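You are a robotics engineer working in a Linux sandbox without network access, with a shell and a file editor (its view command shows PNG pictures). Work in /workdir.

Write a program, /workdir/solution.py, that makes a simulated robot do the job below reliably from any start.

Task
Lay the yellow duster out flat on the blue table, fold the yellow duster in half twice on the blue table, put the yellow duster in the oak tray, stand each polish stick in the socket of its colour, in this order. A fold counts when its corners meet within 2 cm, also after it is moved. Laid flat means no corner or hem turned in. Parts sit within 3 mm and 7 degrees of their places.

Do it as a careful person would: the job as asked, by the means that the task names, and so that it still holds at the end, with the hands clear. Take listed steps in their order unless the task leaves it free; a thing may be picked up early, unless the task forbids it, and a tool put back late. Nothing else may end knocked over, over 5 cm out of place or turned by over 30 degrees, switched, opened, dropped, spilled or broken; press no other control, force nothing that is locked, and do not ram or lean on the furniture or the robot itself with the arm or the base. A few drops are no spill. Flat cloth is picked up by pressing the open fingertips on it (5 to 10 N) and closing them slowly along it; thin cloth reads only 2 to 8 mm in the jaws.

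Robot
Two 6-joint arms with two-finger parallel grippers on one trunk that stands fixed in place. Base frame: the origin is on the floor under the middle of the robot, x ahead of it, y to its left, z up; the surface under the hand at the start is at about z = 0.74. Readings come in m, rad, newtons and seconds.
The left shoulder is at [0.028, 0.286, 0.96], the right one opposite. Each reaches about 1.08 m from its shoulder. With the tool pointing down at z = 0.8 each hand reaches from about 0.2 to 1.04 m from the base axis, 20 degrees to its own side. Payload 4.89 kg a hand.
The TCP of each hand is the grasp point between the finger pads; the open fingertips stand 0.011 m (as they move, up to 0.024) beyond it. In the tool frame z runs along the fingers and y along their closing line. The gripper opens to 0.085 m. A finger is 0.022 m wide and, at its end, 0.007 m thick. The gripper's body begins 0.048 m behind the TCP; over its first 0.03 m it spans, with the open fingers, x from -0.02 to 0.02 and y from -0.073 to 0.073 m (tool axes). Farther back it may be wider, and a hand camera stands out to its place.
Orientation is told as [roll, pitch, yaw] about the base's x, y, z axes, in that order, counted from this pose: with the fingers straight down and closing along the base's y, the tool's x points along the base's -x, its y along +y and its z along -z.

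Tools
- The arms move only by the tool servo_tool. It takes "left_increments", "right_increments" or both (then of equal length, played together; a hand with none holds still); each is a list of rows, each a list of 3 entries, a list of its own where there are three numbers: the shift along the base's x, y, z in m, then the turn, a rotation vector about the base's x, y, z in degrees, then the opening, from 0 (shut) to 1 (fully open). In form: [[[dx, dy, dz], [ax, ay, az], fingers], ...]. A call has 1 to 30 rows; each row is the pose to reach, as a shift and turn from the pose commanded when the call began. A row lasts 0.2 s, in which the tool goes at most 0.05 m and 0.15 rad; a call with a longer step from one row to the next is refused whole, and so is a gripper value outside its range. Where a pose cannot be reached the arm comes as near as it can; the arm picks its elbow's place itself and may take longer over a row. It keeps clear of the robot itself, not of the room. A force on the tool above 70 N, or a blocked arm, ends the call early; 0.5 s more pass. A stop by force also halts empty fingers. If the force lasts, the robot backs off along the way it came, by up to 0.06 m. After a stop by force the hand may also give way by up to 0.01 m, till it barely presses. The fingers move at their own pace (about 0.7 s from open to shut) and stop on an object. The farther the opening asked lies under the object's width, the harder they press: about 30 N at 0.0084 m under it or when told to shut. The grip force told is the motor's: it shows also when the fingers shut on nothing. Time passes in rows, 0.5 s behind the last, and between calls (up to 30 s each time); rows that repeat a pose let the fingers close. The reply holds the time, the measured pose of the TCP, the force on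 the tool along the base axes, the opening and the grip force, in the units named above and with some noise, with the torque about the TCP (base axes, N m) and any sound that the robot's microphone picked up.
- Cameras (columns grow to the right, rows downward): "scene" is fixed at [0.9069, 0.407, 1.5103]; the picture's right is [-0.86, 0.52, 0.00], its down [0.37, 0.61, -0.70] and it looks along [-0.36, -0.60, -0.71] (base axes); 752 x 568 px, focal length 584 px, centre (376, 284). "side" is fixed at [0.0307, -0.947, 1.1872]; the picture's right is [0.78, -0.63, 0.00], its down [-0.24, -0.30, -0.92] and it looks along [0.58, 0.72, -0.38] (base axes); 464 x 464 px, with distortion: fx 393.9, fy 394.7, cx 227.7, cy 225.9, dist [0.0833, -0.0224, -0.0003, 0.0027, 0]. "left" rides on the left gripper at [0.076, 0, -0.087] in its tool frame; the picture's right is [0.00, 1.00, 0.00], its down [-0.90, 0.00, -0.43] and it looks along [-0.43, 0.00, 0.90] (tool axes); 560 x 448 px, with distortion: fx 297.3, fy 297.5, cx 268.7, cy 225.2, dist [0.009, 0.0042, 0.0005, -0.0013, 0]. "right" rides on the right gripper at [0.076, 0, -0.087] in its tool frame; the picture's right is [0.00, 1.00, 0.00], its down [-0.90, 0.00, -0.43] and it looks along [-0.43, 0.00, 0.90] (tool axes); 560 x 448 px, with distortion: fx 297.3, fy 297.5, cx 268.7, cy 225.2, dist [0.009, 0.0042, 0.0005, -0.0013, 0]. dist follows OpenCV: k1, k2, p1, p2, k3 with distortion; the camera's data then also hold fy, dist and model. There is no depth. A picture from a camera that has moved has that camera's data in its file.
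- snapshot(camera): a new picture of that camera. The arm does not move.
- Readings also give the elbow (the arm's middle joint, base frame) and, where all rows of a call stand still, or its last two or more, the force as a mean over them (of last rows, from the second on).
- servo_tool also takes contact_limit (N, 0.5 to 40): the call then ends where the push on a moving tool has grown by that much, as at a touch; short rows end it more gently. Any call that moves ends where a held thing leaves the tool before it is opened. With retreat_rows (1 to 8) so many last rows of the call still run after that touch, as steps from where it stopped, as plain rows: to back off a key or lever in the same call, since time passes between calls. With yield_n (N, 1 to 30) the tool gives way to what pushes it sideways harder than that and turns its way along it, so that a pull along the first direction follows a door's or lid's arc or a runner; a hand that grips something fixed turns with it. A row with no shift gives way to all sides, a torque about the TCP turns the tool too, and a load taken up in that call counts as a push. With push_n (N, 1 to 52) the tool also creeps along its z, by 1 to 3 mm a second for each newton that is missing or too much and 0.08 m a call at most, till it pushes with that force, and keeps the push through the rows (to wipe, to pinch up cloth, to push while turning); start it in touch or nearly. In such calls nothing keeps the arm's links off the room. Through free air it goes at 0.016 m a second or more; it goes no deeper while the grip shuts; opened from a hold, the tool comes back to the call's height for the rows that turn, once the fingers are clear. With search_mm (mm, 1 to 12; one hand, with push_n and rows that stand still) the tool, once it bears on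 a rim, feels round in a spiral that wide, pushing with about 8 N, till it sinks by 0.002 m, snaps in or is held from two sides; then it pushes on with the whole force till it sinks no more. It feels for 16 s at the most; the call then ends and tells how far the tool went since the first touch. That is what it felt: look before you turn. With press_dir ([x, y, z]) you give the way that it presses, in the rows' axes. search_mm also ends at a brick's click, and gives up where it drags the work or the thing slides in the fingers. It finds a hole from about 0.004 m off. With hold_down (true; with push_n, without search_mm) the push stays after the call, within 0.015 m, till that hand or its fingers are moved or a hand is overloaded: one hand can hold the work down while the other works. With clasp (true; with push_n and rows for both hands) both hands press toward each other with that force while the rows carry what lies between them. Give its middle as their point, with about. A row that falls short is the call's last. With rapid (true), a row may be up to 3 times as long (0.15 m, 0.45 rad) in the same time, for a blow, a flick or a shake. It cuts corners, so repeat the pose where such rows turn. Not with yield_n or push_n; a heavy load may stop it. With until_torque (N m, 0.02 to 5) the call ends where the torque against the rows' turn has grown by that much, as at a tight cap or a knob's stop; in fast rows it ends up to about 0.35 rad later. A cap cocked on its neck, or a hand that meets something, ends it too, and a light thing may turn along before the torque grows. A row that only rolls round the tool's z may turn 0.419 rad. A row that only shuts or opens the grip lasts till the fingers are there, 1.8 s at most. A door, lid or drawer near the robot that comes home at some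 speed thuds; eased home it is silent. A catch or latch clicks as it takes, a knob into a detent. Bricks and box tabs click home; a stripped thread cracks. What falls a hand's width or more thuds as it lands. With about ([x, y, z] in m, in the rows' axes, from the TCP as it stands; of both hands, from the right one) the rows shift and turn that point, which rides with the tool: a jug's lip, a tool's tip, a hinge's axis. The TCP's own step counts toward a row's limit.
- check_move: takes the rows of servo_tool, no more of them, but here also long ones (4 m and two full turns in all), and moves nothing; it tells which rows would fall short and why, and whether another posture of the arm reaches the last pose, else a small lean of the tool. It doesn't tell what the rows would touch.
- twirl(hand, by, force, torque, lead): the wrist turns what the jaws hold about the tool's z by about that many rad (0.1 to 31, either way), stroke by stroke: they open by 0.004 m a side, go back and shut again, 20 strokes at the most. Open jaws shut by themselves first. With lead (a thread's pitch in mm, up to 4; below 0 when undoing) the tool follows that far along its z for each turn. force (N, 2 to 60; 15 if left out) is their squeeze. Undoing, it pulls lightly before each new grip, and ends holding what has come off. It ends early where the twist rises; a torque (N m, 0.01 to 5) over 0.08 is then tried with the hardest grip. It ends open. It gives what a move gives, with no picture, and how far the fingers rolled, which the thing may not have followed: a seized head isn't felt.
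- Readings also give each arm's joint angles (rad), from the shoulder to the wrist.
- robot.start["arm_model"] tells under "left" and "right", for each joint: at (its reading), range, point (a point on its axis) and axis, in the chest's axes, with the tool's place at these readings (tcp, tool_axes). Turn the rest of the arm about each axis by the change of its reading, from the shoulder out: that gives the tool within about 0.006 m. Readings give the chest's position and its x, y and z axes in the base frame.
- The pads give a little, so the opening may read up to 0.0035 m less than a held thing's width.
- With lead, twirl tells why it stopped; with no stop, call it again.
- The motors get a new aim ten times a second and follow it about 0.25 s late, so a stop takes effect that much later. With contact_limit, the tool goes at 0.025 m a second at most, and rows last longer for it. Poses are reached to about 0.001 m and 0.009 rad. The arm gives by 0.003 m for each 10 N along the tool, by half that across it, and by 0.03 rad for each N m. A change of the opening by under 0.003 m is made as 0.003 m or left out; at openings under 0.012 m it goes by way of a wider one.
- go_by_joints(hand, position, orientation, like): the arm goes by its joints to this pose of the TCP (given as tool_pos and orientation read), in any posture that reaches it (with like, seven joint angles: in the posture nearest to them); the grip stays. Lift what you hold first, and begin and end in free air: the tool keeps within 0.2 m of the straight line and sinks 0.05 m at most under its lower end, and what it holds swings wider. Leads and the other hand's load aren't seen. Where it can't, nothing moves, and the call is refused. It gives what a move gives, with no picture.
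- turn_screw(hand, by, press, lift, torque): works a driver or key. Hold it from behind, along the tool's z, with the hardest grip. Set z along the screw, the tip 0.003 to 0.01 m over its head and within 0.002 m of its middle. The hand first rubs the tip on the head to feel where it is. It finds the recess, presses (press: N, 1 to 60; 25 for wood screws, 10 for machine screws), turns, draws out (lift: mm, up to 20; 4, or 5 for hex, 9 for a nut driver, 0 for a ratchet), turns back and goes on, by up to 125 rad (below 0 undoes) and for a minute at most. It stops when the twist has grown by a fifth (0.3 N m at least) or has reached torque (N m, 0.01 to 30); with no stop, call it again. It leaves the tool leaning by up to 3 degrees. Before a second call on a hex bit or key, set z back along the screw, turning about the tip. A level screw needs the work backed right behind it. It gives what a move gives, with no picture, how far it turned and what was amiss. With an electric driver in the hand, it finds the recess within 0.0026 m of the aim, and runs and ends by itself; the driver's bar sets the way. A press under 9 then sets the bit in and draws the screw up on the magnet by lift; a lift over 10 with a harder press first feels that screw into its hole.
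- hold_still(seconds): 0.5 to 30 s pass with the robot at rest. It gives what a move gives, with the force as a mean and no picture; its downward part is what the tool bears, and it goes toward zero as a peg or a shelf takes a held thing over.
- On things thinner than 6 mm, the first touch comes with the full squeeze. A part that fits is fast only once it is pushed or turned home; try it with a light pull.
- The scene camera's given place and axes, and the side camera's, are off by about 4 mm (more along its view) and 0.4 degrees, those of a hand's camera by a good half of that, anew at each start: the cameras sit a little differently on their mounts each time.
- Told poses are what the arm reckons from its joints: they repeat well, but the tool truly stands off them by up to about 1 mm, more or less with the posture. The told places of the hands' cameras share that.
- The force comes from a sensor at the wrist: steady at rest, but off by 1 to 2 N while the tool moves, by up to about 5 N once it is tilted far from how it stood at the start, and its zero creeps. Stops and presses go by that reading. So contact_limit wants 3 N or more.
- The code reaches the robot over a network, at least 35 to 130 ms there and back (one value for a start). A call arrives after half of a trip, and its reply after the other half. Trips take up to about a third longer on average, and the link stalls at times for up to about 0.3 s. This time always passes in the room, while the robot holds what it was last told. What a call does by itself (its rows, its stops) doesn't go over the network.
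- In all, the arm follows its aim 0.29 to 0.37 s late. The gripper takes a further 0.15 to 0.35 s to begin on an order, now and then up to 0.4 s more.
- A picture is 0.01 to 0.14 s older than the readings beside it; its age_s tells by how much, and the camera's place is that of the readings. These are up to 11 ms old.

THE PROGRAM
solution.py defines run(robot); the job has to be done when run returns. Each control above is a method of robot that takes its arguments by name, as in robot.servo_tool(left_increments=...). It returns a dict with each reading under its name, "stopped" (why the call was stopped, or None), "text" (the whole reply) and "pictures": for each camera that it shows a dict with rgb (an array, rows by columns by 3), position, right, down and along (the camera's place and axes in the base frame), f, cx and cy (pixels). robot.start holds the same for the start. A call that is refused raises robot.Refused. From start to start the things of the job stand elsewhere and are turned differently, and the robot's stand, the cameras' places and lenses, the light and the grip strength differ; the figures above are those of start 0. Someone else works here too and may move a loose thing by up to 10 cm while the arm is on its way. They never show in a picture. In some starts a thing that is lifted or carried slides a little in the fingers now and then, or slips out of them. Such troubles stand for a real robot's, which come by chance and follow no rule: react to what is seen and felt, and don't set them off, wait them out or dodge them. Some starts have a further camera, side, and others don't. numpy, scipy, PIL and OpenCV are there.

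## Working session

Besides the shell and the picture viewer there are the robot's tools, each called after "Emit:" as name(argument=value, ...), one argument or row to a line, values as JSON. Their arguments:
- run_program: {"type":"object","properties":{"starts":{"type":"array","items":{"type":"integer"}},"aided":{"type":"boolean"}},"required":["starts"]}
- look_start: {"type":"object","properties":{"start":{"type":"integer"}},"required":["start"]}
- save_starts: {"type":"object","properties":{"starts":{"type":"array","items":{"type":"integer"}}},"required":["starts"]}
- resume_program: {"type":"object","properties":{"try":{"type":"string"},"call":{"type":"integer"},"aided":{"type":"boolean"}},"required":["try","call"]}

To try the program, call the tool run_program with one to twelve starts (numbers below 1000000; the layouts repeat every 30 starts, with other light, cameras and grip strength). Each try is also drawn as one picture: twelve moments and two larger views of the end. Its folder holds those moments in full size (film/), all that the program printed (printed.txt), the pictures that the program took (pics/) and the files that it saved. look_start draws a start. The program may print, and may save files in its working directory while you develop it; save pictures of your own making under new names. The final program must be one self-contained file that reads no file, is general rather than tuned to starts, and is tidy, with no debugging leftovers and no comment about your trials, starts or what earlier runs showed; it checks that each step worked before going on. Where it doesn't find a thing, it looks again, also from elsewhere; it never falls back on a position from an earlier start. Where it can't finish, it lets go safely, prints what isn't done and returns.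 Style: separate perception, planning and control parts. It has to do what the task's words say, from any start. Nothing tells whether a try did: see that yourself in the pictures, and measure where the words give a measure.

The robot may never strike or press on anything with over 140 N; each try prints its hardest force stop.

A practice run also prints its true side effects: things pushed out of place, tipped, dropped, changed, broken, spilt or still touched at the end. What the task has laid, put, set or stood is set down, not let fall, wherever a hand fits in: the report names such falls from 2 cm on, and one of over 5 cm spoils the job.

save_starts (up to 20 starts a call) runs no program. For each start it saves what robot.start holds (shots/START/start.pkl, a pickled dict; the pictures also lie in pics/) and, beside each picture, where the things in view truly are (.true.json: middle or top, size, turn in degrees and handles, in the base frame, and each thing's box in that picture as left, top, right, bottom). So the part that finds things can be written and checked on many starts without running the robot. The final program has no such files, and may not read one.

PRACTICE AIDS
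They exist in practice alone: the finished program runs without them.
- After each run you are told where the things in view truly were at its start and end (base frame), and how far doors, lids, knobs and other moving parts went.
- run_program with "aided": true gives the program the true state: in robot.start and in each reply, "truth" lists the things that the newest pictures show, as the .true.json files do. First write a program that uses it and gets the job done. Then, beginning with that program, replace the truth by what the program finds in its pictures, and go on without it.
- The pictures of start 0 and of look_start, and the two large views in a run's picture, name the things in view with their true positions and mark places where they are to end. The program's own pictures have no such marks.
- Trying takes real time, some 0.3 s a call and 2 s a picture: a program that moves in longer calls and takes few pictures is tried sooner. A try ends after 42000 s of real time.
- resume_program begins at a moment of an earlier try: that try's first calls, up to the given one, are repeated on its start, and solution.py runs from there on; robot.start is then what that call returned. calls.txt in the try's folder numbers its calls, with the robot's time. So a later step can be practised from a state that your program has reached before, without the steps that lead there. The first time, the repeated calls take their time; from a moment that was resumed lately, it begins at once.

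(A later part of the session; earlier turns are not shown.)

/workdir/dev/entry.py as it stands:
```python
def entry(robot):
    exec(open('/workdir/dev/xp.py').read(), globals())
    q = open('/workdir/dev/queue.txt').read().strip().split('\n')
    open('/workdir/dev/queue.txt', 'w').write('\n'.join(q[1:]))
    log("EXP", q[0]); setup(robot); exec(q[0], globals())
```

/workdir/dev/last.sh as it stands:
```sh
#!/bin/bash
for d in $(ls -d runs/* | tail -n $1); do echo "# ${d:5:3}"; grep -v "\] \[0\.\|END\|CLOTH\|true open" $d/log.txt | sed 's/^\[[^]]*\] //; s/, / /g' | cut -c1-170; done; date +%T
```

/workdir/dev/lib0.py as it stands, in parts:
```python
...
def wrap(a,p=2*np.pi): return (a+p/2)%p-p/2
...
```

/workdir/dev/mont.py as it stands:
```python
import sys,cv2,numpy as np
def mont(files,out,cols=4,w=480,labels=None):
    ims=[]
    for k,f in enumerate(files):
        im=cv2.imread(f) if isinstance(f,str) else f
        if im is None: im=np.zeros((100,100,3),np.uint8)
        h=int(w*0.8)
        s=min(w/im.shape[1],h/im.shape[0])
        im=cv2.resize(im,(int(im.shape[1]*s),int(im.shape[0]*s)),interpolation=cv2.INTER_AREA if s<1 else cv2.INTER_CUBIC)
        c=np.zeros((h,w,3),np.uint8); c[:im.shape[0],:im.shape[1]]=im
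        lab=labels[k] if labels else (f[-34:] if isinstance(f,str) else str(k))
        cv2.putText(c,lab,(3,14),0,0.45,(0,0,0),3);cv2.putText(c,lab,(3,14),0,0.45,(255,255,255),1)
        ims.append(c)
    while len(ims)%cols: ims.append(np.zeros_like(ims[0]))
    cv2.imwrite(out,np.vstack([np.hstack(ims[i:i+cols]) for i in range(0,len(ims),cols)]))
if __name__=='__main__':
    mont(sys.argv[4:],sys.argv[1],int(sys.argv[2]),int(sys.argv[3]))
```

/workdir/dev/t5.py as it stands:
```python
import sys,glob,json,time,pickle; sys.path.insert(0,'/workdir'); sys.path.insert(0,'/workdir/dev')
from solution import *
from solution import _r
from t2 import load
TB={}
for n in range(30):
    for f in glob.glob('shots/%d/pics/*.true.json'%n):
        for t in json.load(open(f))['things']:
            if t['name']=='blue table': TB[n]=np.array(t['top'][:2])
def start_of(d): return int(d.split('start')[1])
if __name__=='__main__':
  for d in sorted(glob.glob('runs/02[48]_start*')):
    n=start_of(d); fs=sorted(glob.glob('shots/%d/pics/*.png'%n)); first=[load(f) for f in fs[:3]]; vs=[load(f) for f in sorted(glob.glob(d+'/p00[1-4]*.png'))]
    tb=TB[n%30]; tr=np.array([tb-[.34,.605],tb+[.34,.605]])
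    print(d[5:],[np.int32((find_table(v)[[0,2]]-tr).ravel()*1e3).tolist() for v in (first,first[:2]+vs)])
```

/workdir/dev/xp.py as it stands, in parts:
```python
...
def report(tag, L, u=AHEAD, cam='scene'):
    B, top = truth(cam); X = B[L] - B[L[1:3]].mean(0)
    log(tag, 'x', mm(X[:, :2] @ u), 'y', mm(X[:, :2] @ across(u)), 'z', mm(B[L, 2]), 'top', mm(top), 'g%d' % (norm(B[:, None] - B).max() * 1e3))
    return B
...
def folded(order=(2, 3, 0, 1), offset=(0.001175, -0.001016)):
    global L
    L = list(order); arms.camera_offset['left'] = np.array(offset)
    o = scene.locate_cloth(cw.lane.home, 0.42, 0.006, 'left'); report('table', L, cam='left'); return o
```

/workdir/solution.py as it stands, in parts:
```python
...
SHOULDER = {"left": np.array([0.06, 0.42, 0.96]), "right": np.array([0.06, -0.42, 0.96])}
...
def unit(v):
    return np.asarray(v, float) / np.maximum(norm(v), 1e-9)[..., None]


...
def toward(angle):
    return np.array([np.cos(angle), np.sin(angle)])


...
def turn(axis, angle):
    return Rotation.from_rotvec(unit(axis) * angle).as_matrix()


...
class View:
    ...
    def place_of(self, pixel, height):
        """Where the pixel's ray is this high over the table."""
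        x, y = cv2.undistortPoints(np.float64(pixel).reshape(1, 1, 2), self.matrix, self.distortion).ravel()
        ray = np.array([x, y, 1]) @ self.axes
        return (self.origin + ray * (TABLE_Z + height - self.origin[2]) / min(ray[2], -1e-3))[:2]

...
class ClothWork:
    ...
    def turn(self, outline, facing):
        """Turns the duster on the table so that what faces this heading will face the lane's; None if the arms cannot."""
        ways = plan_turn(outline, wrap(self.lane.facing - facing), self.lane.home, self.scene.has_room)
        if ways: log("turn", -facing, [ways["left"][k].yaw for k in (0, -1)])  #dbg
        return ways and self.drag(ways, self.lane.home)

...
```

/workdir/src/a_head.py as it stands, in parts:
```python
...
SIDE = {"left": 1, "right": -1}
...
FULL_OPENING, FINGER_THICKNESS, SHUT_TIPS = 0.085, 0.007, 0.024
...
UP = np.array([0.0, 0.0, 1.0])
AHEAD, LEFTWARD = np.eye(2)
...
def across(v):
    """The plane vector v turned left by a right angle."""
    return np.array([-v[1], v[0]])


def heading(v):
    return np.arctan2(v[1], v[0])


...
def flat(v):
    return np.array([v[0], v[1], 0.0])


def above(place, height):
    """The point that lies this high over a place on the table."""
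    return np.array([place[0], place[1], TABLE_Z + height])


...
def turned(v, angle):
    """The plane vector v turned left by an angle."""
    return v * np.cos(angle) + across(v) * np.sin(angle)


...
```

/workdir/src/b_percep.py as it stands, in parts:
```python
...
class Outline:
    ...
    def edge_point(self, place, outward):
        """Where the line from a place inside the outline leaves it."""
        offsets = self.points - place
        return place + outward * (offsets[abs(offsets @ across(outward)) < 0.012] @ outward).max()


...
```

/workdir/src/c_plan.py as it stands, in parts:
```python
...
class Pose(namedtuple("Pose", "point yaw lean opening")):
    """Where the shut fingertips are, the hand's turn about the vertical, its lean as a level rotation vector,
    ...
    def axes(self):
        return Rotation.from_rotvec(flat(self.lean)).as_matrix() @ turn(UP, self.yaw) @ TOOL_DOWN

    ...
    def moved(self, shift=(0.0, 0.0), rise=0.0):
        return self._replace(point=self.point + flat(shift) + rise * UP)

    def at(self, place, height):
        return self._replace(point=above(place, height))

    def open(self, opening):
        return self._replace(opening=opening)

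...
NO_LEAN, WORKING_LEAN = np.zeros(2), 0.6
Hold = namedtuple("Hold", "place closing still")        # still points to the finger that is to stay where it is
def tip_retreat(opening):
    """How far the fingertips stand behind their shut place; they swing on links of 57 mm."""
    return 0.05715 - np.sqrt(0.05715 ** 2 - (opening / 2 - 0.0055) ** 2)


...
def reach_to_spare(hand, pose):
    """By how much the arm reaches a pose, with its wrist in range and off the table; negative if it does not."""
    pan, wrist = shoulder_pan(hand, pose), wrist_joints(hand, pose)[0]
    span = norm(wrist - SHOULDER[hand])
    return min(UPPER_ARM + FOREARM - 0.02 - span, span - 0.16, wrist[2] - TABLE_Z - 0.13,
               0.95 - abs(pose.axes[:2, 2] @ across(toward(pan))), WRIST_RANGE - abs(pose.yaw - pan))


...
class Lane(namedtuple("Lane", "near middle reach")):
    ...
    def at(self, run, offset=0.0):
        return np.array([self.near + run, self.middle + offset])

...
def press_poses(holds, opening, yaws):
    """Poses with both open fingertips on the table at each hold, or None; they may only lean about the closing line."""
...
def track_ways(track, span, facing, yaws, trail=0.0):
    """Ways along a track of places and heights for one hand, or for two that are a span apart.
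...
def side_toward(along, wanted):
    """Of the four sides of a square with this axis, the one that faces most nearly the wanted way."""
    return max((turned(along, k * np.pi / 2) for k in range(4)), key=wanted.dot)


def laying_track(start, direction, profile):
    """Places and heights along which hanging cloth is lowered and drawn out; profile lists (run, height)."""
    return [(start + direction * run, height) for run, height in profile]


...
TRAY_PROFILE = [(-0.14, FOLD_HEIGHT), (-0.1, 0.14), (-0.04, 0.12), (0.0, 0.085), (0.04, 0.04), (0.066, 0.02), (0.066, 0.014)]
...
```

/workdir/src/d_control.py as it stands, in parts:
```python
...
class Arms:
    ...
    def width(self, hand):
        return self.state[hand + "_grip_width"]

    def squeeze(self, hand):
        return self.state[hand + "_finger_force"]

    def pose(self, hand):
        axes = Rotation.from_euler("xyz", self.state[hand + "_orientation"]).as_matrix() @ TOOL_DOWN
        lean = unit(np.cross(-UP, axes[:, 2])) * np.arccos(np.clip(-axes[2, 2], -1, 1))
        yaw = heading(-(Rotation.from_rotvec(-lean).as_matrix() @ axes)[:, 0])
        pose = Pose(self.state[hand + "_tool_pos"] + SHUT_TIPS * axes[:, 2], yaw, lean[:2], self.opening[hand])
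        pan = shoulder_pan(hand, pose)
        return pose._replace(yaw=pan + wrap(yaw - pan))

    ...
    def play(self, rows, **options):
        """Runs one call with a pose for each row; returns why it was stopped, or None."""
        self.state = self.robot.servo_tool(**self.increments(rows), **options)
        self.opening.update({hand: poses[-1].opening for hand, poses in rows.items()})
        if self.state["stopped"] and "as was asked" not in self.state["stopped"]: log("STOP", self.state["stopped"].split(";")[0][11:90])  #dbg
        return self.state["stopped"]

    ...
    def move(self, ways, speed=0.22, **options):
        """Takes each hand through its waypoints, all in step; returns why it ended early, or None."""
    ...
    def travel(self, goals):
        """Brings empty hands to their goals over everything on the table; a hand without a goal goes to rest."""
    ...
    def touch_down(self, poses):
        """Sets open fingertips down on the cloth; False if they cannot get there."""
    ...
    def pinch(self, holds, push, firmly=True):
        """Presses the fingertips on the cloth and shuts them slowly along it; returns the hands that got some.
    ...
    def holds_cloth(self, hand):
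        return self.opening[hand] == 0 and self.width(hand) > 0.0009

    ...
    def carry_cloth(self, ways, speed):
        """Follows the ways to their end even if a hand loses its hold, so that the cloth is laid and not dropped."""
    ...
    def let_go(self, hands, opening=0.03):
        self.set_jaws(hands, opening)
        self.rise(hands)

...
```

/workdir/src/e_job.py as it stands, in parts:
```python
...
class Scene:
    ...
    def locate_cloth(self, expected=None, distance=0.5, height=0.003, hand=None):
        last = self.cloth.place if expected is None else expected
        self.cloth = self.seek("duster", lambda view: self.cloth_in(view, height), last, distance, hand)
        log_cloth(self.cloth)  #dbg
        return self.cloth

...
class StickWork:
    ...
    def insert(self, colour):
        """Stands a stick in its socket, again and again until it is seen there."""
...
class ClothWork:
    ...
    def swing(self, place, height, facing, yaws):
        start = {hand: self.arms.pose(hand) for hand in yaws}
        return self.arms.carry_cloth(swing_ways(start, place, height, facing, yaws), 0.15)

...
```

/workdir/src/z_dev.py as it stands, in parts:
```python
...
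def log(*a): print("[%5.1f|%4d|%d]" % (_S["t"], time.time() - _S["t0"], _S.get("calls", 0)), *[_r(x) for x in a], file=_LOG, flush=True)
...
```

```bash
cd /workdir && cat >> dev/xp.py <<'EOF'
def side_pose(place, hand='left', d=.13):
    s = SIDE[hand]; return Pose(above(place + LEFTWARD * s * d, .075), -s * np.pi / 2, across(LEFTWARD * s) * 1.0, FULL_OPENING)
def rep(tag, u=AHEAD, cam='left'):
    report(tag + ' w%.1f sq%d' % (arms.width('right') * 1e3, arms.squeeze('right')), L, u, cam)
def stow2(inset=.018, back=.008, opening=.04, push=5, skew=0., still=1., tray=True):
    hand = 'right'; o = folded(); outward = side_toward(o.along, AHEAD); side = across(outward)
    mid = o.edge_point(o.place + outward * .06, side) - side * inset
    spot = o.edge_point(mid - outward * .03, outward); closing = turned(outward, skew)
    direction = side_toward(scene.tray.along, scene.tray.place - cw.lane.home); angle = wrap(heading(direction) - heading(outward))
    holds = {hand: Hold(spot - outward * back, closing, -closing * still)}; poses = press_poses(holds, opening, {hand: -angle})
    arms.touch_down(poses); arms.move({'left': [side_pose(spot + side * inset).moved(rise=.1), side_pose(spot + side * inset)]}); rep('down')
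    arms.pinch(holds, push, False); rep('shut')
    arms.move({hand: [arms.pose(hand).moved(rise=.04)]}, .05); rep('lift')
    arms.move({'left': [arms.pose('left').moved(LEFTWARD * .1, .08)]})
    arms.move({hand: [arms.pose(hand).moved(rise=.15)]}, .08); rep('hang')
    if tray:
        off = across(direction) * (.075 - inset)
        track, yaws = laying_track(scene.tray.place + off, direction, [(-.14, .19)] + TRAY_PROFILE), {hand: poses[hand].yaw + angle}
        cw.swing(*track[0], 0, yaws); arms.carry_cloth(track_ways(track[1:], 0, 0, yaws), 0.08); arms.let_go([hand])
        scene.locate_cloth(scene.tray.place, 0.42, 0.012, hand); rep('tray', direction, 'right')
EOF
cat > dev/sv.py <<'EOF'
import sys,glob,cv2,numpy as np; sys.path.insert(0,'dev')
from mont import mont
ims=[];lab=[]
for d in sorted(glob.glob('runs/*'))[-int(sys.argv[1]):]:
    for f in sorted(glob.glob(d+"/p*.png"))[int(sys.argv[2]):int(sys.argv[3])]:
        im=cv2.imread(f); im=im[20:300,80:480][::-1,::-1] if 'left' in f else im[60:340,80:480]
        ims.append(np.uint8(255*(im/255.)**.8)); lab.append(f[5:8]+f[16:])
mont(ims,'v/a.jpg',int(sys.argv[4]) if len(sys.argv)>4 else 3,460,lab)
EOF
echo "stow2()" > dev/queue.txt
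```

```text
(no output)
```

Emit:
resume_program(
  try="050_start26",
  call=175,
  aided=true,
)

```text
start 26: the program ran to its end; ended at 447 s after 23 calls; force stops 0; side effects: none; picture: runs/052_start26/film.png
truly, at the start (base frame, m): yellow duster middle [0.529, 0.141, 0.762], its own corners [[0.578, 0.195, 0.741], [0.581, 0.065, 0.741], [0.497, 0.146, 0.799], [0.495, 0.211, 0.741]], 28% lying open; blue table top [0.748, -0.155, 0.74], turned -90.0 degrees; duster tray top [0.561, -0.339, 0.745], turned -97.0 degrees; red polish stick middle [0.69, -0.042, 0.77], turned -3.0 degrees; white polish stick middle [0.805, 0.134, 0.77], turned 132.0 degrees; green polish stick middle [0.972, -0.088, 0.77], turned 178.0 degrees; blue polish stick middle [0.76, 0.004, 0.77], turned 15.0 degrees; oak tray middle [0.561, -0.339, 0.754], turned -97.0 degrees
truly, at the end (base frame, m): yellow duster middle [0.576, -0.338, 0.75], its own corners [[0.546, -0.245, 0.751], [0.551, -0.251, 0.746], [0.523, -0.252, 0.753], [0.542, -0.243, 0.752]], 27% lying open; blue table top [0.748, -0.155, 0.74], turned -90.0 degrees; duster tray top [0.561, -0.339, 0.745], turned -97.0 degrees; red polish stick middle [0.941, -0.305, 0.77], turned -3.0 degrees; white polish stick middle [0.518, 0.335, 0.77], turned 132.0 degrees; green polish stick middle [0.601, -0.525, 0.77], turned 178.0 degrees; blue polish stick middle [0.859, -0.305, 0.77], turned 15.0 degrees; oak tray middle [0.561, -0.339, 0.754], turned -97.0 degrees; polish stick stand middle [0.738, -0.445, 0.754], turned -90.0 degrees
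```

```bash
cd /workdir && dev/last.sh 1; python3 dev/sv.py 1 2 8
```

```text
# 052
EXP stow2()
table x [5 -3 3 6] y [-4 3 -4 2] z [7 3 3 1] top 19 g11
down w40.3 sq0 x [4 -4 3 6] y [-4 3 -4 2] z [7 3 3 1] top 18 g11
pinch [['right' 3.5 35.6]]
shut w3.5 sq35 x [5 -3 4 7] y [-3 3 -3 1] z [7 3 3 1] top 19 g10
lift w3.5 sq36 x [5 -3 4 7] y [-3 3 -3 1] z [7 3 3 1] top 57 g10
hang w3.5 sq35 x [-8 -4 4 8] y [-13 3 -3 0] z [41 30 30 35] top 207 g21
tray w85.3 sq0 x [10 -1 1 6] y [-20 -2 2 8] z [13 12 11 6] top 28 g28
21:49:54
```

View /workdir/v/a.jpg

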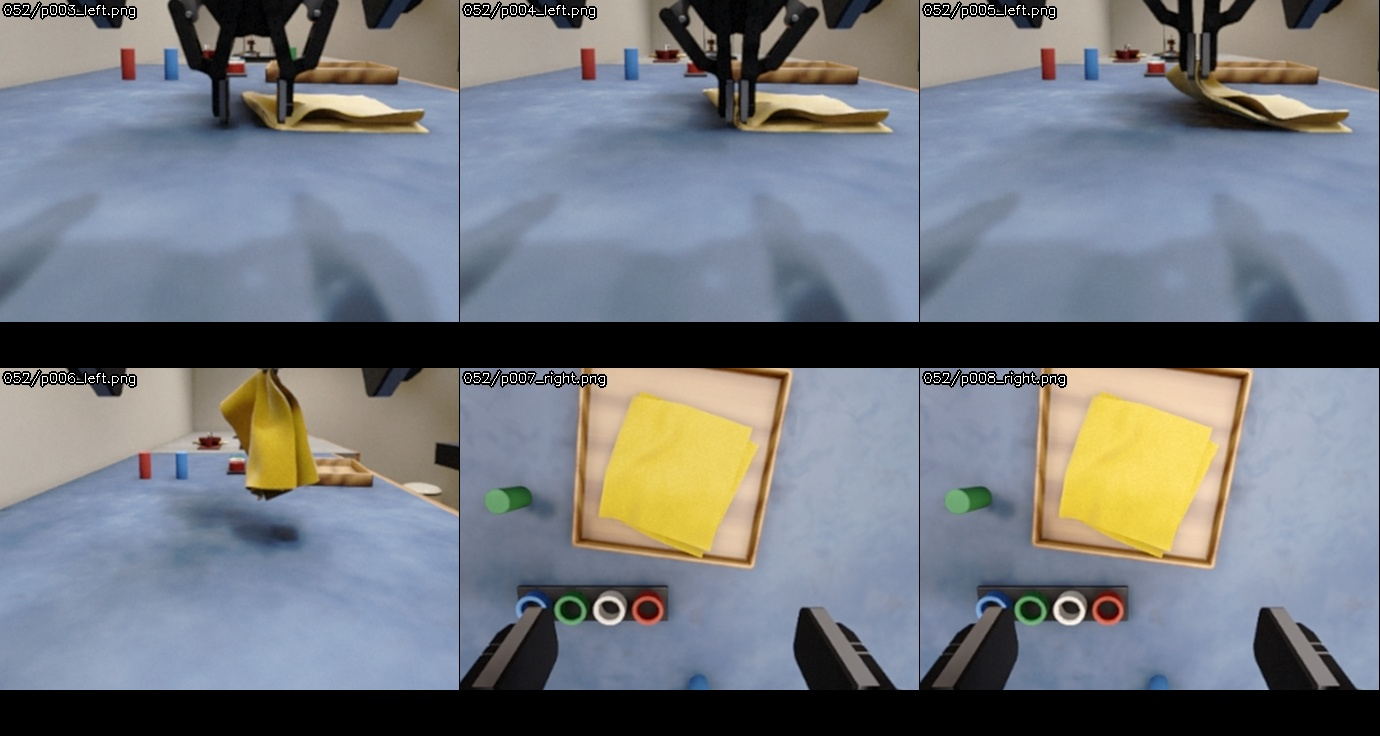

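```bash
cd /workdir && cat >> dev/xp.py <<'EOF'
def stow3(insets=(.018, .072), back=.008, opening=.04, push=5, lift=0., tray=True):
    hand = 'right'; o = folded(); outward = side_toward(o.along, AHEAD); side = across(outward)
    direction = side_toward(scene.tray.along, scene.tray.place - cw.lane.home); angle = wrap(heading(direction) - heading(outward))
    edge = o.edge_point(o.place + outward * .06, side); first = o.edge_point(edge - side * insets[0] - outward * .03, outward)
    for k, inset in enumerate(insets):
        spot = first - side * (inset - insets[0])
        holds = {hand: Hold(spot - outward * back, outward, -outward)}; poses = press_poses(holds, opening, {hand: -angle}); p = poses[hand]
        if k == 0: arms.touch_down(poses); arms.move({'left': [side_pose(spot + side * inset).moved(rise=.1), side_pose(spot + side * inset)]})
        else:
            q = arms.pose(hand)
            if lift: arms.move({hand: [q.moved(rise=lift), q.moved(rise=.002)]}, .05)
            arms.play({hand: [q.moved(outward * w / 2, .003).open(w) for w in (.014, .024, .034, .04)]})
            arms.move({hand: [arms.pose(hand).moved(rise=.03), p.moved(rise=.03)]}, .1); rep('over')
            arms.move({hand: [p.moved(rise=0.003 - tip_retreat(p.opening))]}, contact_limit=6); rep('down')
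        arms.pinch(holds, push, False); rep('shut')
    arms.move({'left': [arms.pose('left').moved(LEFTWARD * .1, .08)]})
    arms.move({hand: [arms.pose(hand).moved(rise=.17)]}, .08); rep('hang')
    if tray:
        track, yaws = laying_track(scene.tray.place, direction, TRAY_PROFILE), {hand: poses[hand].yaw + angle}
        cw.swing(*track[0], 0, yaws); arms.carry_cloth(track_ways(track[1:], 0, 0, yaws), 0.08); arms.let_go([hand])
        scene.locate_cloth(scene.tray.place, 0.42, 0.012, hand); rep('tray', direction, 'right')
EOF
echo "stow3()" > dev/queue.txt
```

```text
(no output)
```

Emit:
resume_program(
  try="050_start26",
  call=175,
  aided=true,
)

```text
start 26: the program ran to its end; ended at 456 s after 27 calls; force stops 0; side effects: none; picture: runs/053_start26/film.png
truly, at the start (base frame, m): yellow duster middle [0.529, 0.141, 0.762], its own corners [[0.578, 0.195, 0.741], [0.581, 0.065, 0.741], [0.497, 0.146, 0.799], [0.495, 0.211, 0.741]], 28% lying open; blue table top [0.748, -0.155, 0.74], turned -90.0 degrees; duster tray top [0.561, -0.339, 0.745], turned -97.0 degrees; red polish stick middle [0.69, -0.042, 0.77], turned -3.0 degrees; white polish stick middle [0.805, 0.134, 0.77], turned 132.0 degrees; green polish stick middle [0.972, -0.088, 0.77], turned 178.0 degrees; blue polish stick middle [0.76, 0.004, 0.77], turned 15.0 degrees; oak tray middle [0.561, -0.339, 0.754], turned -97.0 degrees
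truly, at the end (base frame, m): yellow duster middle [0.556, -0.349, 0.749], its own corners [[0.502, -0.266, 0.748], [0.508, -0.267, 0.746], [0.474, -0.299, 0.747], [0.507, -0.262, 0.749]], 28% lying open; blue table top [0.748, -0.155, 0.74], turned -90.0 degrees; duster tray top [0.561, -0.339, 0.745], turned -97.0 degrees; red polish stick middle [0.941, -0.305, 0.77], turned -3.0 degrees; white polish stick middle [0.518, 0.335, 0.77], turned 132.0 degrees; green polish stick middle [0.601, -0.525, 0.77], turned 178.0 degrees; blue polish stick middle [0.859, -0.305, 0.77], turned 15.0 degrees; oak tray middle [0.561, -0.339, 0.754], turned -97.0 degrees; polish stick stand middle [0.738, -0.445, 0.754], turned -90.0 degrees
```

```bash
cd /workdir && dev/last.sh 1; python3 dev/sv.py 1 2 8
```

```text
# 053
EXP stow3()
table x [5 -3 3 6] y [-4 3 -4 2] z [7 3 3 1] top 19 g11
pinch [['right' 4.9 22.4]]
shut w4.9 sq22 x [5 -3 4 6] y [-4 3 -3 1] z [7 3 3 1] top 20 g11
over w40.3 sq0 x [6 -3 4 6] y [-3 3 -3 2] z [7 3 3 1] top 19 g11
down w40.3 sq0 x [6 -3 4 6] y [-3 3 -3 2] z [7 3 3 1] top 19 g11
pinch [['right' 3.5 35.3]]
shut w3.5 sq35 x [20 -4 3 5] y [-12 3 -3 1] z [6 3 3 1] top 33 g28
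hang w3.5 sq35 x [-48 -2 1 10] y [7 3 -3 3] z [68 36 39 39] top 188 g65
tray w84.7 sq0 x [38 -2 2 3] y [-26 2 -2 4] z [7 9 8 6] top 26 g49
21:52:28
```

View /workdir/v/a.jpg

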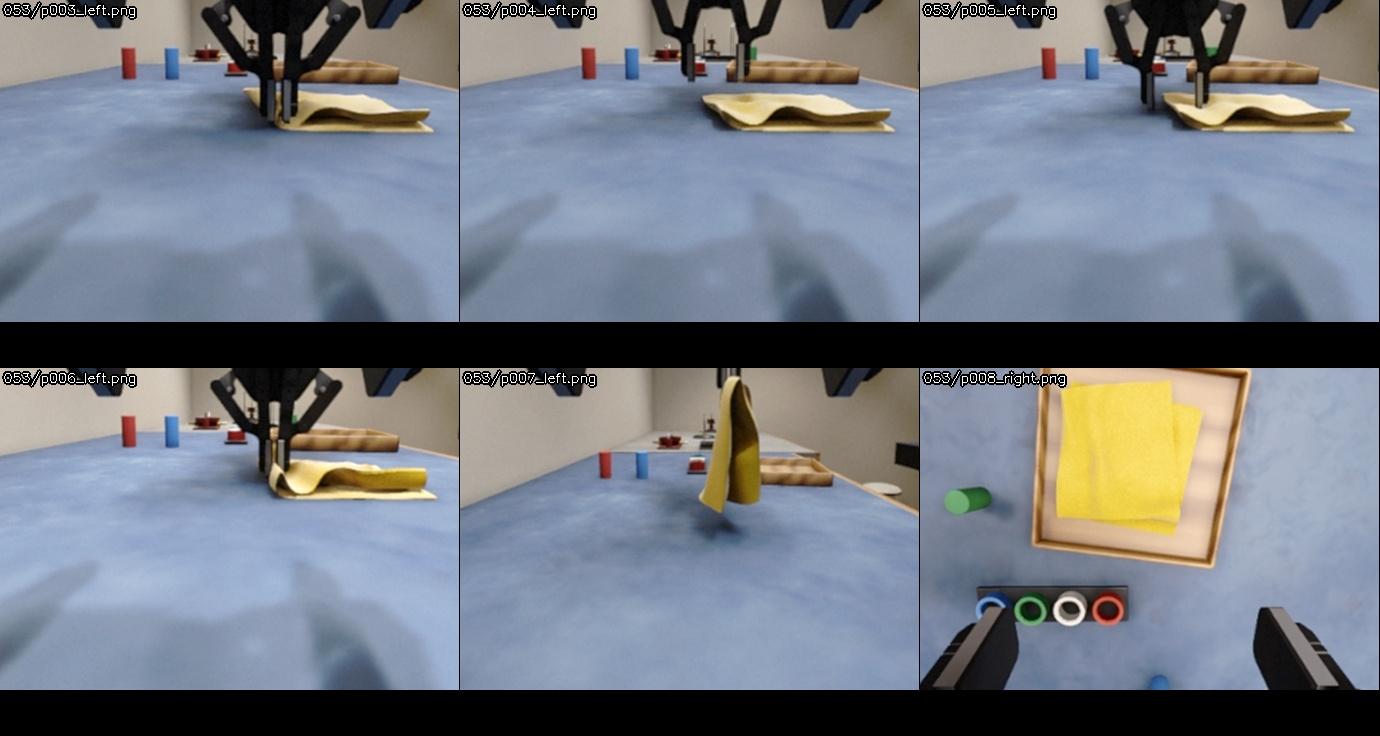

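```bash
cd /workdir && cat >> dev/xp.py <<'EOF'
def clasp(hand, p, h, opening):
    arms.move({hand: [p.moved(rise=h - tip_retreat(opening))]}, .05); rep('down')
    arms.play({hand: [p.moved(rise=h - tip_retreat(w)).open(w) for w in list(np.arange(opening - .006, .0135, -.006)) + [0, 0]]}); rep('shut')
def stow4(pre=False, inset=.072, back=.013, opening=.036, h=.006, tray=True, lean=0.):
    hand = 'right'; o = folded(); outward = side_toward(o.along, AHEAD); side = across(outward)
    direction = side_toward(scene.tray.along, scene.tray.place - cw.lane.home); angle = wrap(heading(direction) - heading(outward))
    edge = o.edge_point(o.place + outward * .06, side); first = o.edge_point(edge - side * .018 - outward * .03, outward)
    holds = {hand: Hold(first - outward * .004, outward, -outward)}; poses = press_poses(holds, .036, {hand: -angle})
    p = poses[hand].at(first - side * (inset - .018) - outward * back, 0).open(opening)._replace(lean=across(outward) * lean)
    if pre: arms.touch_down(poses)
    else: arms.travel({hand: p.moved(rise=.035)})
    arms.move({'left': [side_pose(first + side * .018).moved(rise=.1), side_pose(first + side * .018)]})
    if pre:
        arms.pinch(holds, 5, False); q = arms.pose(hand)
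        arms.play({hand: [q.moved(outward * w / 2, .003).open(w) for w in (.014, .024, .034, opening)]})
        arms.move({hand: [arms.pose(hand).moved(rise=.03), p.moved(rise=.03)]}, .1)
    clasp(hand, p, h, opening)
    arms.move({'left': [arms.pose('left').moved(LEFTWARD * .1, .08)]})
    arms.move({hand: [arms.pose(hand).moved(rise=.17)._replace(lean=NO_LEAN)]}, .08); rep('hang')
    if tray and arms.holds_cloth(hand):
        track, yaws = laying_track(scene.tray.place, direction, TRAY_PROFILE), {hand: poses[hand].yaw + angle}
        cw.swing(*track[0], 0, yaws); arms.carry_cloth(track_ways(track[1:], 0, 0, yaws), 0.08); arms.let_go([hand])
        scene.locate_cloth(scene.tray.place, 0.42, 0.012, hand); rep('tray', direction, 'right')
EOF
printf "stow4()\nstow4(pre=True)" > dev/queue.txt
```

```text
(no output)
```

Emit:
resume_program(
  try="050_start26",
  call=175,
  aided=true,
)

```text
start 26: the program ran to its end; ended at 454 s after 21 calls; force stops 0; side effects: none; picture: runs/054_start26/film.png
truly, at the start (base frame, m): yellow duster middle [0.529, 0.141, 0.762], its own corners [[0.578, 0.195, 0.741], [0.581, 0.065, 0.741], [0.497, 0.146, 0.799], [0.495, 0.211, 0.741]], 28% lying open; blue table top [0.748, -0.155, 0.74], turned -90.0 degrees; duster tray top [0.561, -0.339, 0.745], turned -97.0 degrees; red polish stick middle [0.69, -0.042, 0.77], turned -3.0 degrees; white polish stick middle [0.805, 0.134, 0.77], turned 132.0 degrees; green polish stick middle [0.972, -0.088, 0.77], turned 178.0 degrees; blue polish stick middle [0.76, 0.004, 0.77], turned 15.0 degrees; oak tray middle [0.561, -0.339, 0.754], turned -97.0 degrees
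truly, at the end (base frame, m): yellow duster middle [0.583, -0.31, 0.758], its own corners [[0.698, -0.217, 0.741], [0.494, -0.251, 0.746], [0.494, -0.285, 0.748], [0.58, -0.197, 0.758]], 39% lying open; blue table top [0.748, -0.155, 0.74], turned -90.0 degrees; duster tray top [0.561, -0.339, 0.745], turned -97.0 degrees; red polish stick middle [0.941, -0.305, 0.77], turned -3.0 degrees; white polish stick middle [0.518, 0.335, 0.77], turned 132.0 degrees; green polish stick middle [0.601, -0.525, 0.77], turned 178.0 degrees; blue polish stick middle [0.859, -0.305, 0.77], turned 15.0 degrees; oak tray middle [0.561, -0.339, 0.754], turned -97.0 degrees; polish stick stand middle [0.738, -0.445, 0.754], turned -90.0 degrees
```

Emit:
resume_program(
  try="050_start26",
  call=175,
  aided=true,
)

```text
start 26: the program ran to its end; ended at 464 s after 25 calls; force stops 0; side effects: none; picture: runs/055_start26/film.png
truly, at the start (base frame, m): yellow duster middle [0.529, 0.141, 0.762], its own corners [[0.578, 0.195, 0.741], [0.581, 0.065, 0.741], [0.497, 0.146, 0.799], [0.495, 0.211, 0.741]], 28% lying open; blue table top [0.748, -0.155, 0.74], turned -90.0 degrees; duster tray top [0.561, -0.339, 0.745], turned -97.0 degrees; red polish stick middle [0.69, -0.042, 0.77], turned -3.0 degrees; white polish stick middle [0.805, 0.134, 0.77], turned 132.0 degrees; green polish stick middle [0.972, -0.088, 0.77], turned 178.0 degrees; blue polish stick middle [0.76, 0.004, 0.77], turned 15.0 degrees; oak tray middle [0.561, -0.339, 0.754], turned -97.0 degrees
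truly, at the end (base frame, m): yellow duster middle [0.559, -0.348, 0.751], its own corners [[0.497, -0.266, 0.747], [0.517, -0.261, 0.746], [0.494, -0.291, 0.753], [0.507, -0.261, 0.748]], 27% lying open; blue table top [0.748, -0.155, 0.74], turned -90.0 degrees; duster tray top [0.561, -0.339, 0.745], turned -97.0 degrees; red polish stick middle [0.941, -0.305, 0.77], turned -3.0 degrees; white polish stick middle [0.518, 0.335, 0.77], turned 132.0 degrees; green polish stick middle [0.601, -0.525, 0.77], turned 178.0 degrees; blue polish stick middle [0.859, -0.305, 0.77], turned 15.0 degrees; oak tray middle [0.561, -0.339, 0.754], turned -97.0 degrees; polish stick stand middle [0.738, -0.445, 0.754], turned -90.0 degrees
```

```bash
cd /workdir && dev/last.sh 2; python3 dev/sv.py 2 2 6 4
```

```text
# 054
EXP stow4()
table x [5 -3 3 6] y [-4 3 -4 2] z [7 3 3 1] top 19 g11
down w36.5 sq0 x [5 -3 3 6] y [-4 3 -4 2] z [7 3 3 1] top 17 g11
shut w2.3 sq9 x [36 -3 3 6] y [-17 4 -4 -1] z [5 3 3 1] top 35 g45
hang w2.3 sq9 x [-4 -1 0 14] y [-37 6 -6 -23] z [57 3 5 18] top 190 g68
tray w85.3 sq0 x [95 -3 3 61] y [-134 -60 60 -139] z [8 18 1 6] top 51 g215
# 055
EXP stow4(pre=True)
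table x [5 -3 3 6] y [-4 3 -4 2] z [7 3 3 1] top 19 g11
pinch [['right' 3.5 36.6]]
down w36.5 sq0 x [6 -3 4 7] y [-4 3 -3 1] z [7 3 3 1] top 18 g12
shut w6.1 sq15 x [20 -4 3 6] y [-7 4 -4 0] z [7 3 3 1] top 32 g26
hang w2.3 sq35 x [-23 -8 7 5] y [-5 1 -1 12] z [58 29 32 23] top 191 g47
tray w85.3 sq0 x [28 -3 3 -4] y [-5 5 -5 15] z [13 8 7 6] top 48 g38
21:57:23
```

View /workdir/v/a.jpg

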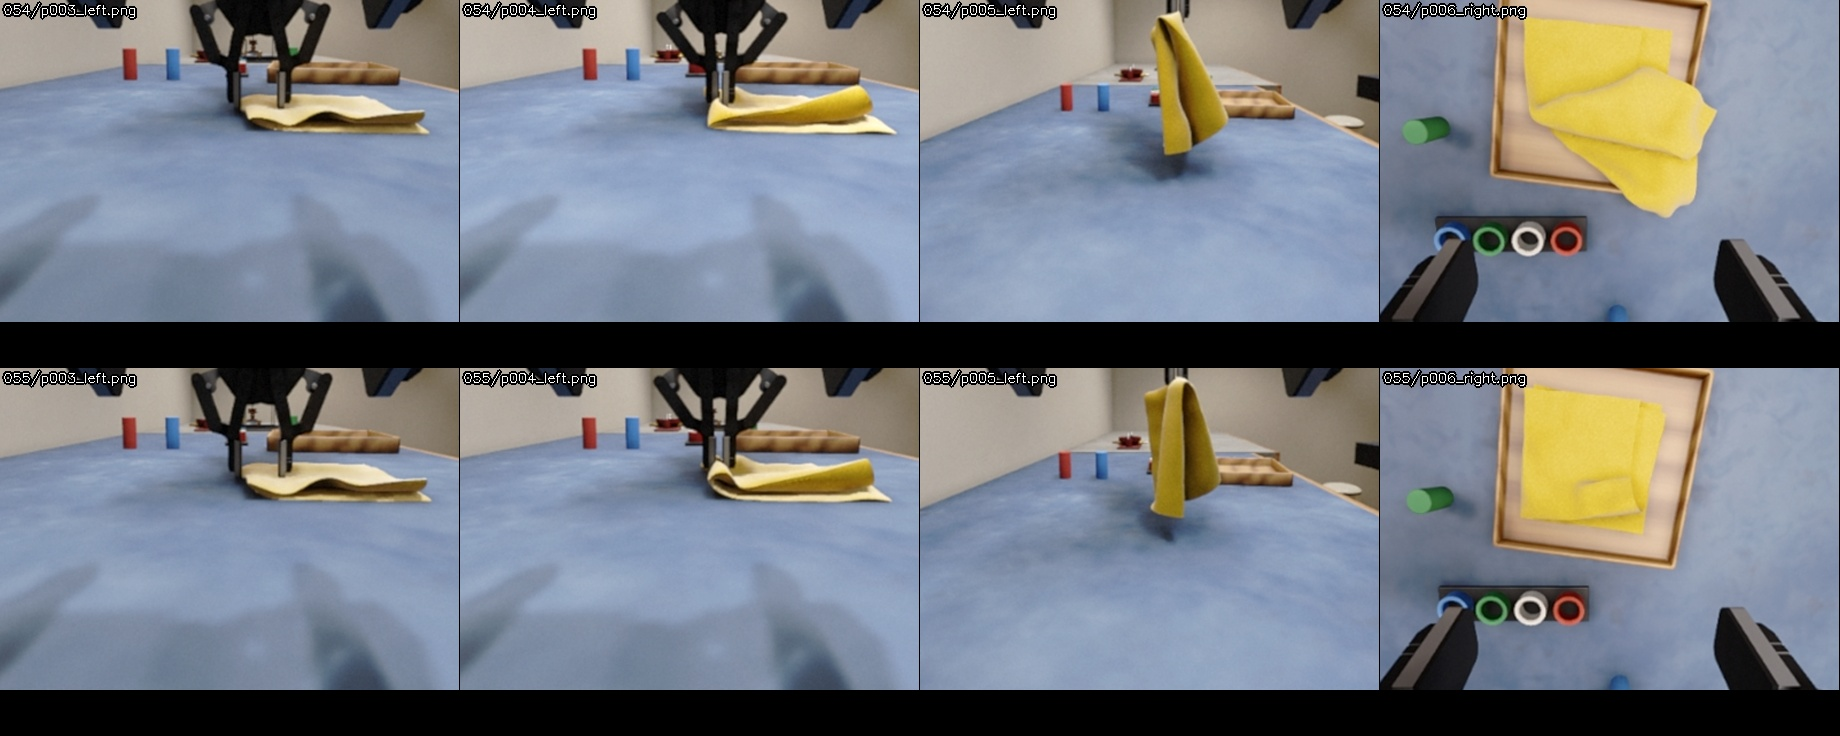

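```bash
cd /workdir && cat >> dev/xp.py <<'EOF'
def scoop_pose(spot, outward, yaw, lean, w, clear=.001):
    p = Pose(np.zeros(3), yaw, across(outward) * lean, w); d = p.axes[:, 2]; c = flat(outward) * np.cos(lean) - UP * np.sin(lean)
    return p._replace(point=above(spot, clear + FINGER_THICKNESS * np.sin(lean)) + tip_retreat(max(w, .011)) * d - w / 2 * c)
def stow5(pre=False, inset=.072, depth=.011, opening=.03, tray=True, lean=.8, clear=.001):
    hand = 'right'; o = folded(); outward = side_toward(o.along, AHEAD); side = across(outward)
    direction = side_toward(scene.tray.along, scene.tray.place - cw.lane.home); angle = wrap(heading(direction) - heading(outward))
    edge = o.edge_point(o.place + outward * .06, side); first = o.edge_point(edge - side * .018 - outward * .03, outward)
    holds = {hand: Hold(first - outward * .004, outward, -outward)}; poses = press_poses(holds, .036, {hand: -angle}); yaw = poses[hand].yaw
    spot = o.edge_point(edge - side * inset - outward * .03, outward) - outward * depth
    p = scoop_pose(spot, outward, yaw, lean, opening, clear); log('reach', reach_to_spare(hand, p))
    if pre: arms.touch_down(poses)
    else: arms.travel({hand: p.moved(outward * .025, .035)})
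    arms.move({'left': [side_pose(first + side * .018).moved(rise=.1), side_pose(first + side * .018)]})
    if pre:
        arms.pinch(holds, 5, False); q = arms.pose(hand)
        arms.play({hand: [q.moved(outward * w / 2, .003).open(w) for w in (.014, .024, .034, opening)]})
        arms.move({hand: [arms.pose(hand).moved(rise=.03), p.moved(outward * .025, .03)]}, .1)
    arms.move({hand: [p.moved(outward * .025)]}, .05); rep('out'); log('f', arms.state['right_ft_force'])
    arms.move({hand: [p]}, .03); rep('in')
    ws = list(np.arange(opening - .005, .0135, -.005)) + [0, 0, 0]
    arms.play({hand: [scoop_pose(spot, outward, yaw, lean, max(v, .01), clear).open(w) for v, w in zip([opening] + ws, ws)]}); rep('shut')
    arms.move({'left': [arms.pose('left').moved(LEFTWARD * .1, .08)]})
    arms.move({hand: [arms.pose(hand).moved(-outward * .06, .17)._replace(lean=NO_LEAN)]}, .08); rep('hang')
    if tray and arms.holds_cloth(hand):
        track, yaws = laying_track(scene.tray.place, direction, TRAY_PROFILE), {hand: poses[hand].yaw + angle}
        cw.swing(*track[0], 0, yaws); arms.carry_cloth(track_ways(track[1:], 0, 0, yaws), 0.08); arms.let_go([hand])
        scene.locate_cloth(scene.tray.place, 0.42, 0.012, hand); rep('tray', direction, 'right')
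EOF
printf "stow5()" > dev/queue.txt; sed -i 's/im\[20:300,80:480\]\[::-1,::-1\]/im[110:290,130:400][::-1,::-1]/' dev/sv.py
```

```text
(no output)
```

Emit:
resume_program(
  try="050_start26",
  call=175,
  aided=true,
)

```text
start 26: the program ran to its end; ended at 426 s after 15 calls; force stops 0; side effects: none; picture: runs/056_start26/film.png
truly, at the start (base frame, m): yellow duster middle [0.529, 0.141, 0.762], its own corners [[0.578, 0.195, 0.741], [0.581, 0.065, 0.741], [0.497, 0.146, 0.799], [0.495, 0.211, 0.741]], 28% lying open; blue table top [0.748, -0.155, 0.74], turned -90.0 degrees; duster tray top [0.561, -0.339, 0.745], turned -97.0 degrees; red polish stick middle [0.69, -0.042, 0.77], turned -3.0 degrees; white polish stick middle [0.805, 0.134, 0.77], turned 132.0 degrees; green polish stick middle [0.972, -0.088, 0.77], turned 178.0 degrees; blue polish stick middle [0.76, 0.004, 0.77], turned 15.0 degrees; oak tray middle [0.561, -0.339, 0.754], turned -97.0 degrees
truly, at the end (base frame, m): yellow duster middle [0.647, 0.005, 0.744], its own corners [[0.578, -0.064, 0.743], [0.581, -0.059, 0.741], [0.58, -0.064, 0.747], [0.572, -0.057, 0.743]], 26% lying open; blue table top [0.748, -0.155, 0.74], turned -90.0 degrees; duster tray top [0.561, -0.339, 0.745], turned -97.0 degrees; red polish stick middle [0.941, -0.305, 0.77], turned -3.0 degrees; white polish stick middle [0.518, 0.335, 0.77], turned 132.0 degrees; green polish stick middle [0.601, -0.525, 0.77], turned 178.0 degrees; blue polish stick middle [0.859, -0.305, 0.77], turned 15.0 degrees; oak tray middle [0.561, -0.339, 0.754], turned -97.0 degrees
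```

```bash
cd /workdir && dev/last.sh 1; python3 dev/sv.py 1 2 7 3
```

```text
# 056
EXP stow5()
table x [5 -3 3 6] y [-4 3 -4 2] z [7 3 3 1] top 19 g11
reach -0.058
SHORT [['right' [0.728 0.005 0.83] [0.73 0.005 0.791]] ['left' [0.42 0.55 1.06] [0.42 0.55 1.06]]]
SHORT [['right' [0.727 0.003 0.827] [0.73 0.005 0.756]]]
out w30.4 sq0 x [5 -3 3 6] y [-4 3 -4 2] z [7 3 3 1] top 19 g11
f [1.6 1.1 0.4]
SHORT [['right' [0.722 0.003 0.816] [0.705 0.006 0.756]]]
in w30.4 sq0 x [5 -3 3 6] y [-4 3 -4 2] z [7 3 3 1] top 19 g11
:
  File "solution.py" line 1876 in run
    exec(open("/workdir/dev/entry.py").read() ns); ns["entry"](_Robot(robot))
                                                    ~~~~~~~~~~~^^^^^^^^^^^^^^^
  File "<string>" line 5 in entry
  File "<string>" line 1 in <module>
  File "<string>" line 194 in stow5
  File "solution.py" line 1141 in play
    self.state = self.robot.servo_tool(**self.increments(rows) **options)
                 ~~~~~~~~~~~~~~~~~~~~~^^^^^^^^^^^^^^^^^^^^^^^^^^^^^^^^^^^^
  File "solution.py" line 1865 in call
    r = getattr(s._r name)(**kw); _S["t"] = r.get("t" _S["t"]); _S["calls"] = _S.get("calls" 0) + 1
           ~~~~~~~~~~~~^^
Refused: row 1 steps farther than a row can; nothing moved

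21:58:29
```

View /workdir/v/a.jpg

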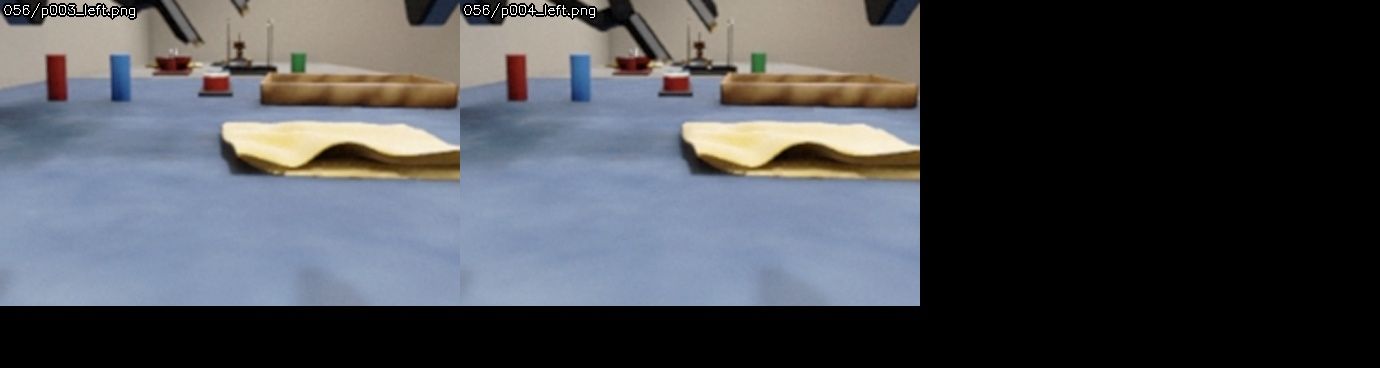

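```bash
cd /workdir && cat dev/t13.py | head -12; cat > dev/t20.py <<'EOF'
import sys; sys.path.insert(0,'/workdir')
from solution import *
def ml(x,y,face=0,roll=0):
    best=0
    for lean in np.arange(0,1.3,.05):
        p=Pose(above((x,y),.01),face+np.pi/2,across(toward(face))*lean+across(unit(SHOULDER['right'][:2]-np.array([x,y])))*roll,.03)
        if reach_to_spare('right',p)>0: best=lean
        elif best: break
    return best
for face in (0,-.4,-.8):
  print('face',face)
  for y in (-.1,0,.1,.2,.3,.4): print(y,[round(ml(x,y,face),2) for x in (.48,.53,.58,.63,.68,.73)])
EOF
python3 dev/t20.py | sed 's/np.float64//g'; python3 dev/t13.py 2>&1 | cut -c1-100 | head -32
```

```text
import sys; sys.path.insert(0,'/workdir/dev')
from t5 import *
from solution import _r
for n in range(30):
    tb=TB[n]; table=box(tb,AHEAD,.68,1.21); TT={}
    for f in glob.glob('shots/%d/pics/*.true.json'%n): TT.update({t['name']:t for t in json.load(open(f))['things']})
    tray=Tray(np.array(TT['oak tray']['centre'][:2]),toward(np.radians(TT['oak tray']['yaw']))); stand=Stand(tb+[-.01,-.29],LEFTWARD,{})
    lane=plan_lane(table,tray,stand); f=first_fold(lane); s=second_fold(lane,f)
    print(n,_r(lane),f.facing,int(can_work(track_ways(f.track,.26,f.facing,cameras_out(f.facing)))),int(can_work(track_ways(s.track,.11,0,cameras_out(0)))),int(can_follow(track_ways(track_over_edge(lane),.26,0,cameras_out(0)))),end=' | ')
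face 0
-0.1 [(1.25), (1.25), (1.25), (1.0), (0.8), (0.6)]
0 [(1.25), (1.25), (1.0), (0.8), (0.6), (0.45)]
0.1 [(1.2), (0.95), (0.75), (0.6), (0.4), (0.25)]
0.2 [(0.85), (0.65), (0.45), (0.3), (0.1), 0]
0.3 [(0.45), (0.25), (0.1), 0, 0, 0]
0.4 [0, 0, 0, 0, 0, 0]
face -0.4
-0.1 [(1.25), (1.25), (1.25), (1.25), (1.0), (0.8)]
0 [(1.25), (1.25), (1.25), (1.1), (0.85), (0.6)]
0.1 [(1.25), (1.25), (1.15), (0.9), (0.6), (0.35)]
0.2 [(1.25), (1.1), (0.8), (0.55), (0.2), 0]
0.3 [(0.95), (0.6), (0.2), 0, 0, 0]
0.4 [0, 0, 0, 0, 0, 0]
face -0.8
-0.1 [(1.25), (1.25), (1.25), (1.25), (1.25), (1.2)]
0 [(1.25), (1.25), (1.25), (1.25), (1.25), (1.1)]
0.1 [(1.25), (1.25), (1.25), (1.25), (1.2), (0.85)]
0.2 [(1.25), (1.25), (1.25), (1.25), (0.85), 0]
0.3 [(1.25), (1.25), (1.25), 0, 0, 0]
0.4 [(1.2), 0, 0, 0, 0, 0]
0 [0.358, -0.07, 0.45] 0.8 1 1 1 | 1 [0.308, 0.03, 0.45] 0.8 1 1 1 | 2 [0.508, 0.43, 0.29] 0.0 1 0 1
```

```bash
cd /workdir && python3 dev/t13.py 2>&1 | sed 's/ 1 1 1//g; s/, 0.45//g'; echo; python3 - <<'EOF'
import re
s=open('/workdir/dev/xp.py').read()
s=s.replace('''    return p._replace(point=above(spot, clear + FINGER_THICKNESS * np.sin(lean)) + tip_retreat(max(w, .011)) * d - w / 2 * c)''',
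'''    axes = turn(c, ROLL) @ p.axes; d = axes[:, 2]; ln = unit(np.cross(-UP, d)) * np.arccos(-d[2]); y2 = heading(-(Rotation.from_rotvec(-ln).as_matrix() @ axes)[:, 0])
    p = Pose(np.zeros(3), yaw + wrap(y2 - yaw), ln[:2], w)
    return p._replace(point=above(spot, clear + FINGER_THICKNESS * np.sin(lean) + .011 * abs(axes[2, 0])) + tip_retreat(max(w, .011)) * d - w / 2 * c)
ROLL = 0.''')
open('/workdir/dev/xp.py','w').write(s)
import sys; sys.path.insert(0,'/workdir')
import solution; ns=dict(vars(solution)); exec(s,ns)
import numpy as np
for r in (-.6,-.4,-.2,0,.2,.4,.6):
    ns['ROLL']=r; print(r,[round(ns['reach_to_spare']('right',ns['scoop_pose'](np.array([.735,0.005]),np.array([1.,0]),1.6,l,.03)),3) for l in (.6,.8,1.)])
EOF
```

```text
0 [0.358, -0.07] 0.8 | 1 [0.308, 0.03] 0.8 | 2 [0.508, 0.43, 0.29] 0.0 1 0 1 | 3 [0.308, 0.0] 0.8 | 4 [0.358, 0.0] 0.8 | 5 [0.408, 0.0] 0.8 | 6 [0.408, -0.07] 0.8 | 7 [0.358, -0.07] 0.8 | 8 [0.358, -0.02] 0.8 | 9 [0.358, 0.24] 0.8 | 10 [0.508, 0.06] 0.8 | 11 [0.408, 0.0] 0.8 | 12 [0.358, 0.0] 0.8 | 13 [0.408, -0.07] 0.8 | 14 [0.458, -0.02] 0.8 | 15 [0.358, 0.11] 0.8 | 16 [0.508, -0.07] 0.8 | 17 [0.358, 0.01] 0.8 | 18 [0.458, 0.0] 0.8 | 19 [0.358, 0.0] 0.8 | 20 [0.308, 0.02] 0.8 | 21 [0.358, 0.05] 0.8 | 22 [0.408, -0.07] 0.8 | 23 [0.408, 0.03] 0.8 | 24 [0.308, 0.0] 0.8 | 25 [0.408, 0.0] 0.8 | 26 [0.408, 0.02] 0.8 | 27 [0.358, 0.0] 0.8 | 28 [0.508, 0.0] 0.8 | 29 [0.358, 0.04] 0.8 | 
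-0.6 [np.float64(-0.098), np.float64(-0.138), np.float64(-0.176)]
-0.4 [np.float64(-0.078), np.float64(-0.123), np.float64(-0.164)]
-0.2 [np.float64(-0.055), np.float64(-0.103), np.float64(-0.147)]
0 [np.float64(-0.029), np.float64(-0.078), np.float64(-0.125)]
0.2 [np.float64(0.0), np.float64(-0.05), np.float64(-0.097)]
0.4 [np.float64(0.031), np.float64(-0.018), np.float64(-0.064)]
0.6 [np.float64(0.063), np.float64(0.017), np.float64(-0.027)]
```

```bash
cd /workdir && printf "ROLL=.48; stow5(lean=.78)" > dev/queue.txt
```

```text
(no output)
```

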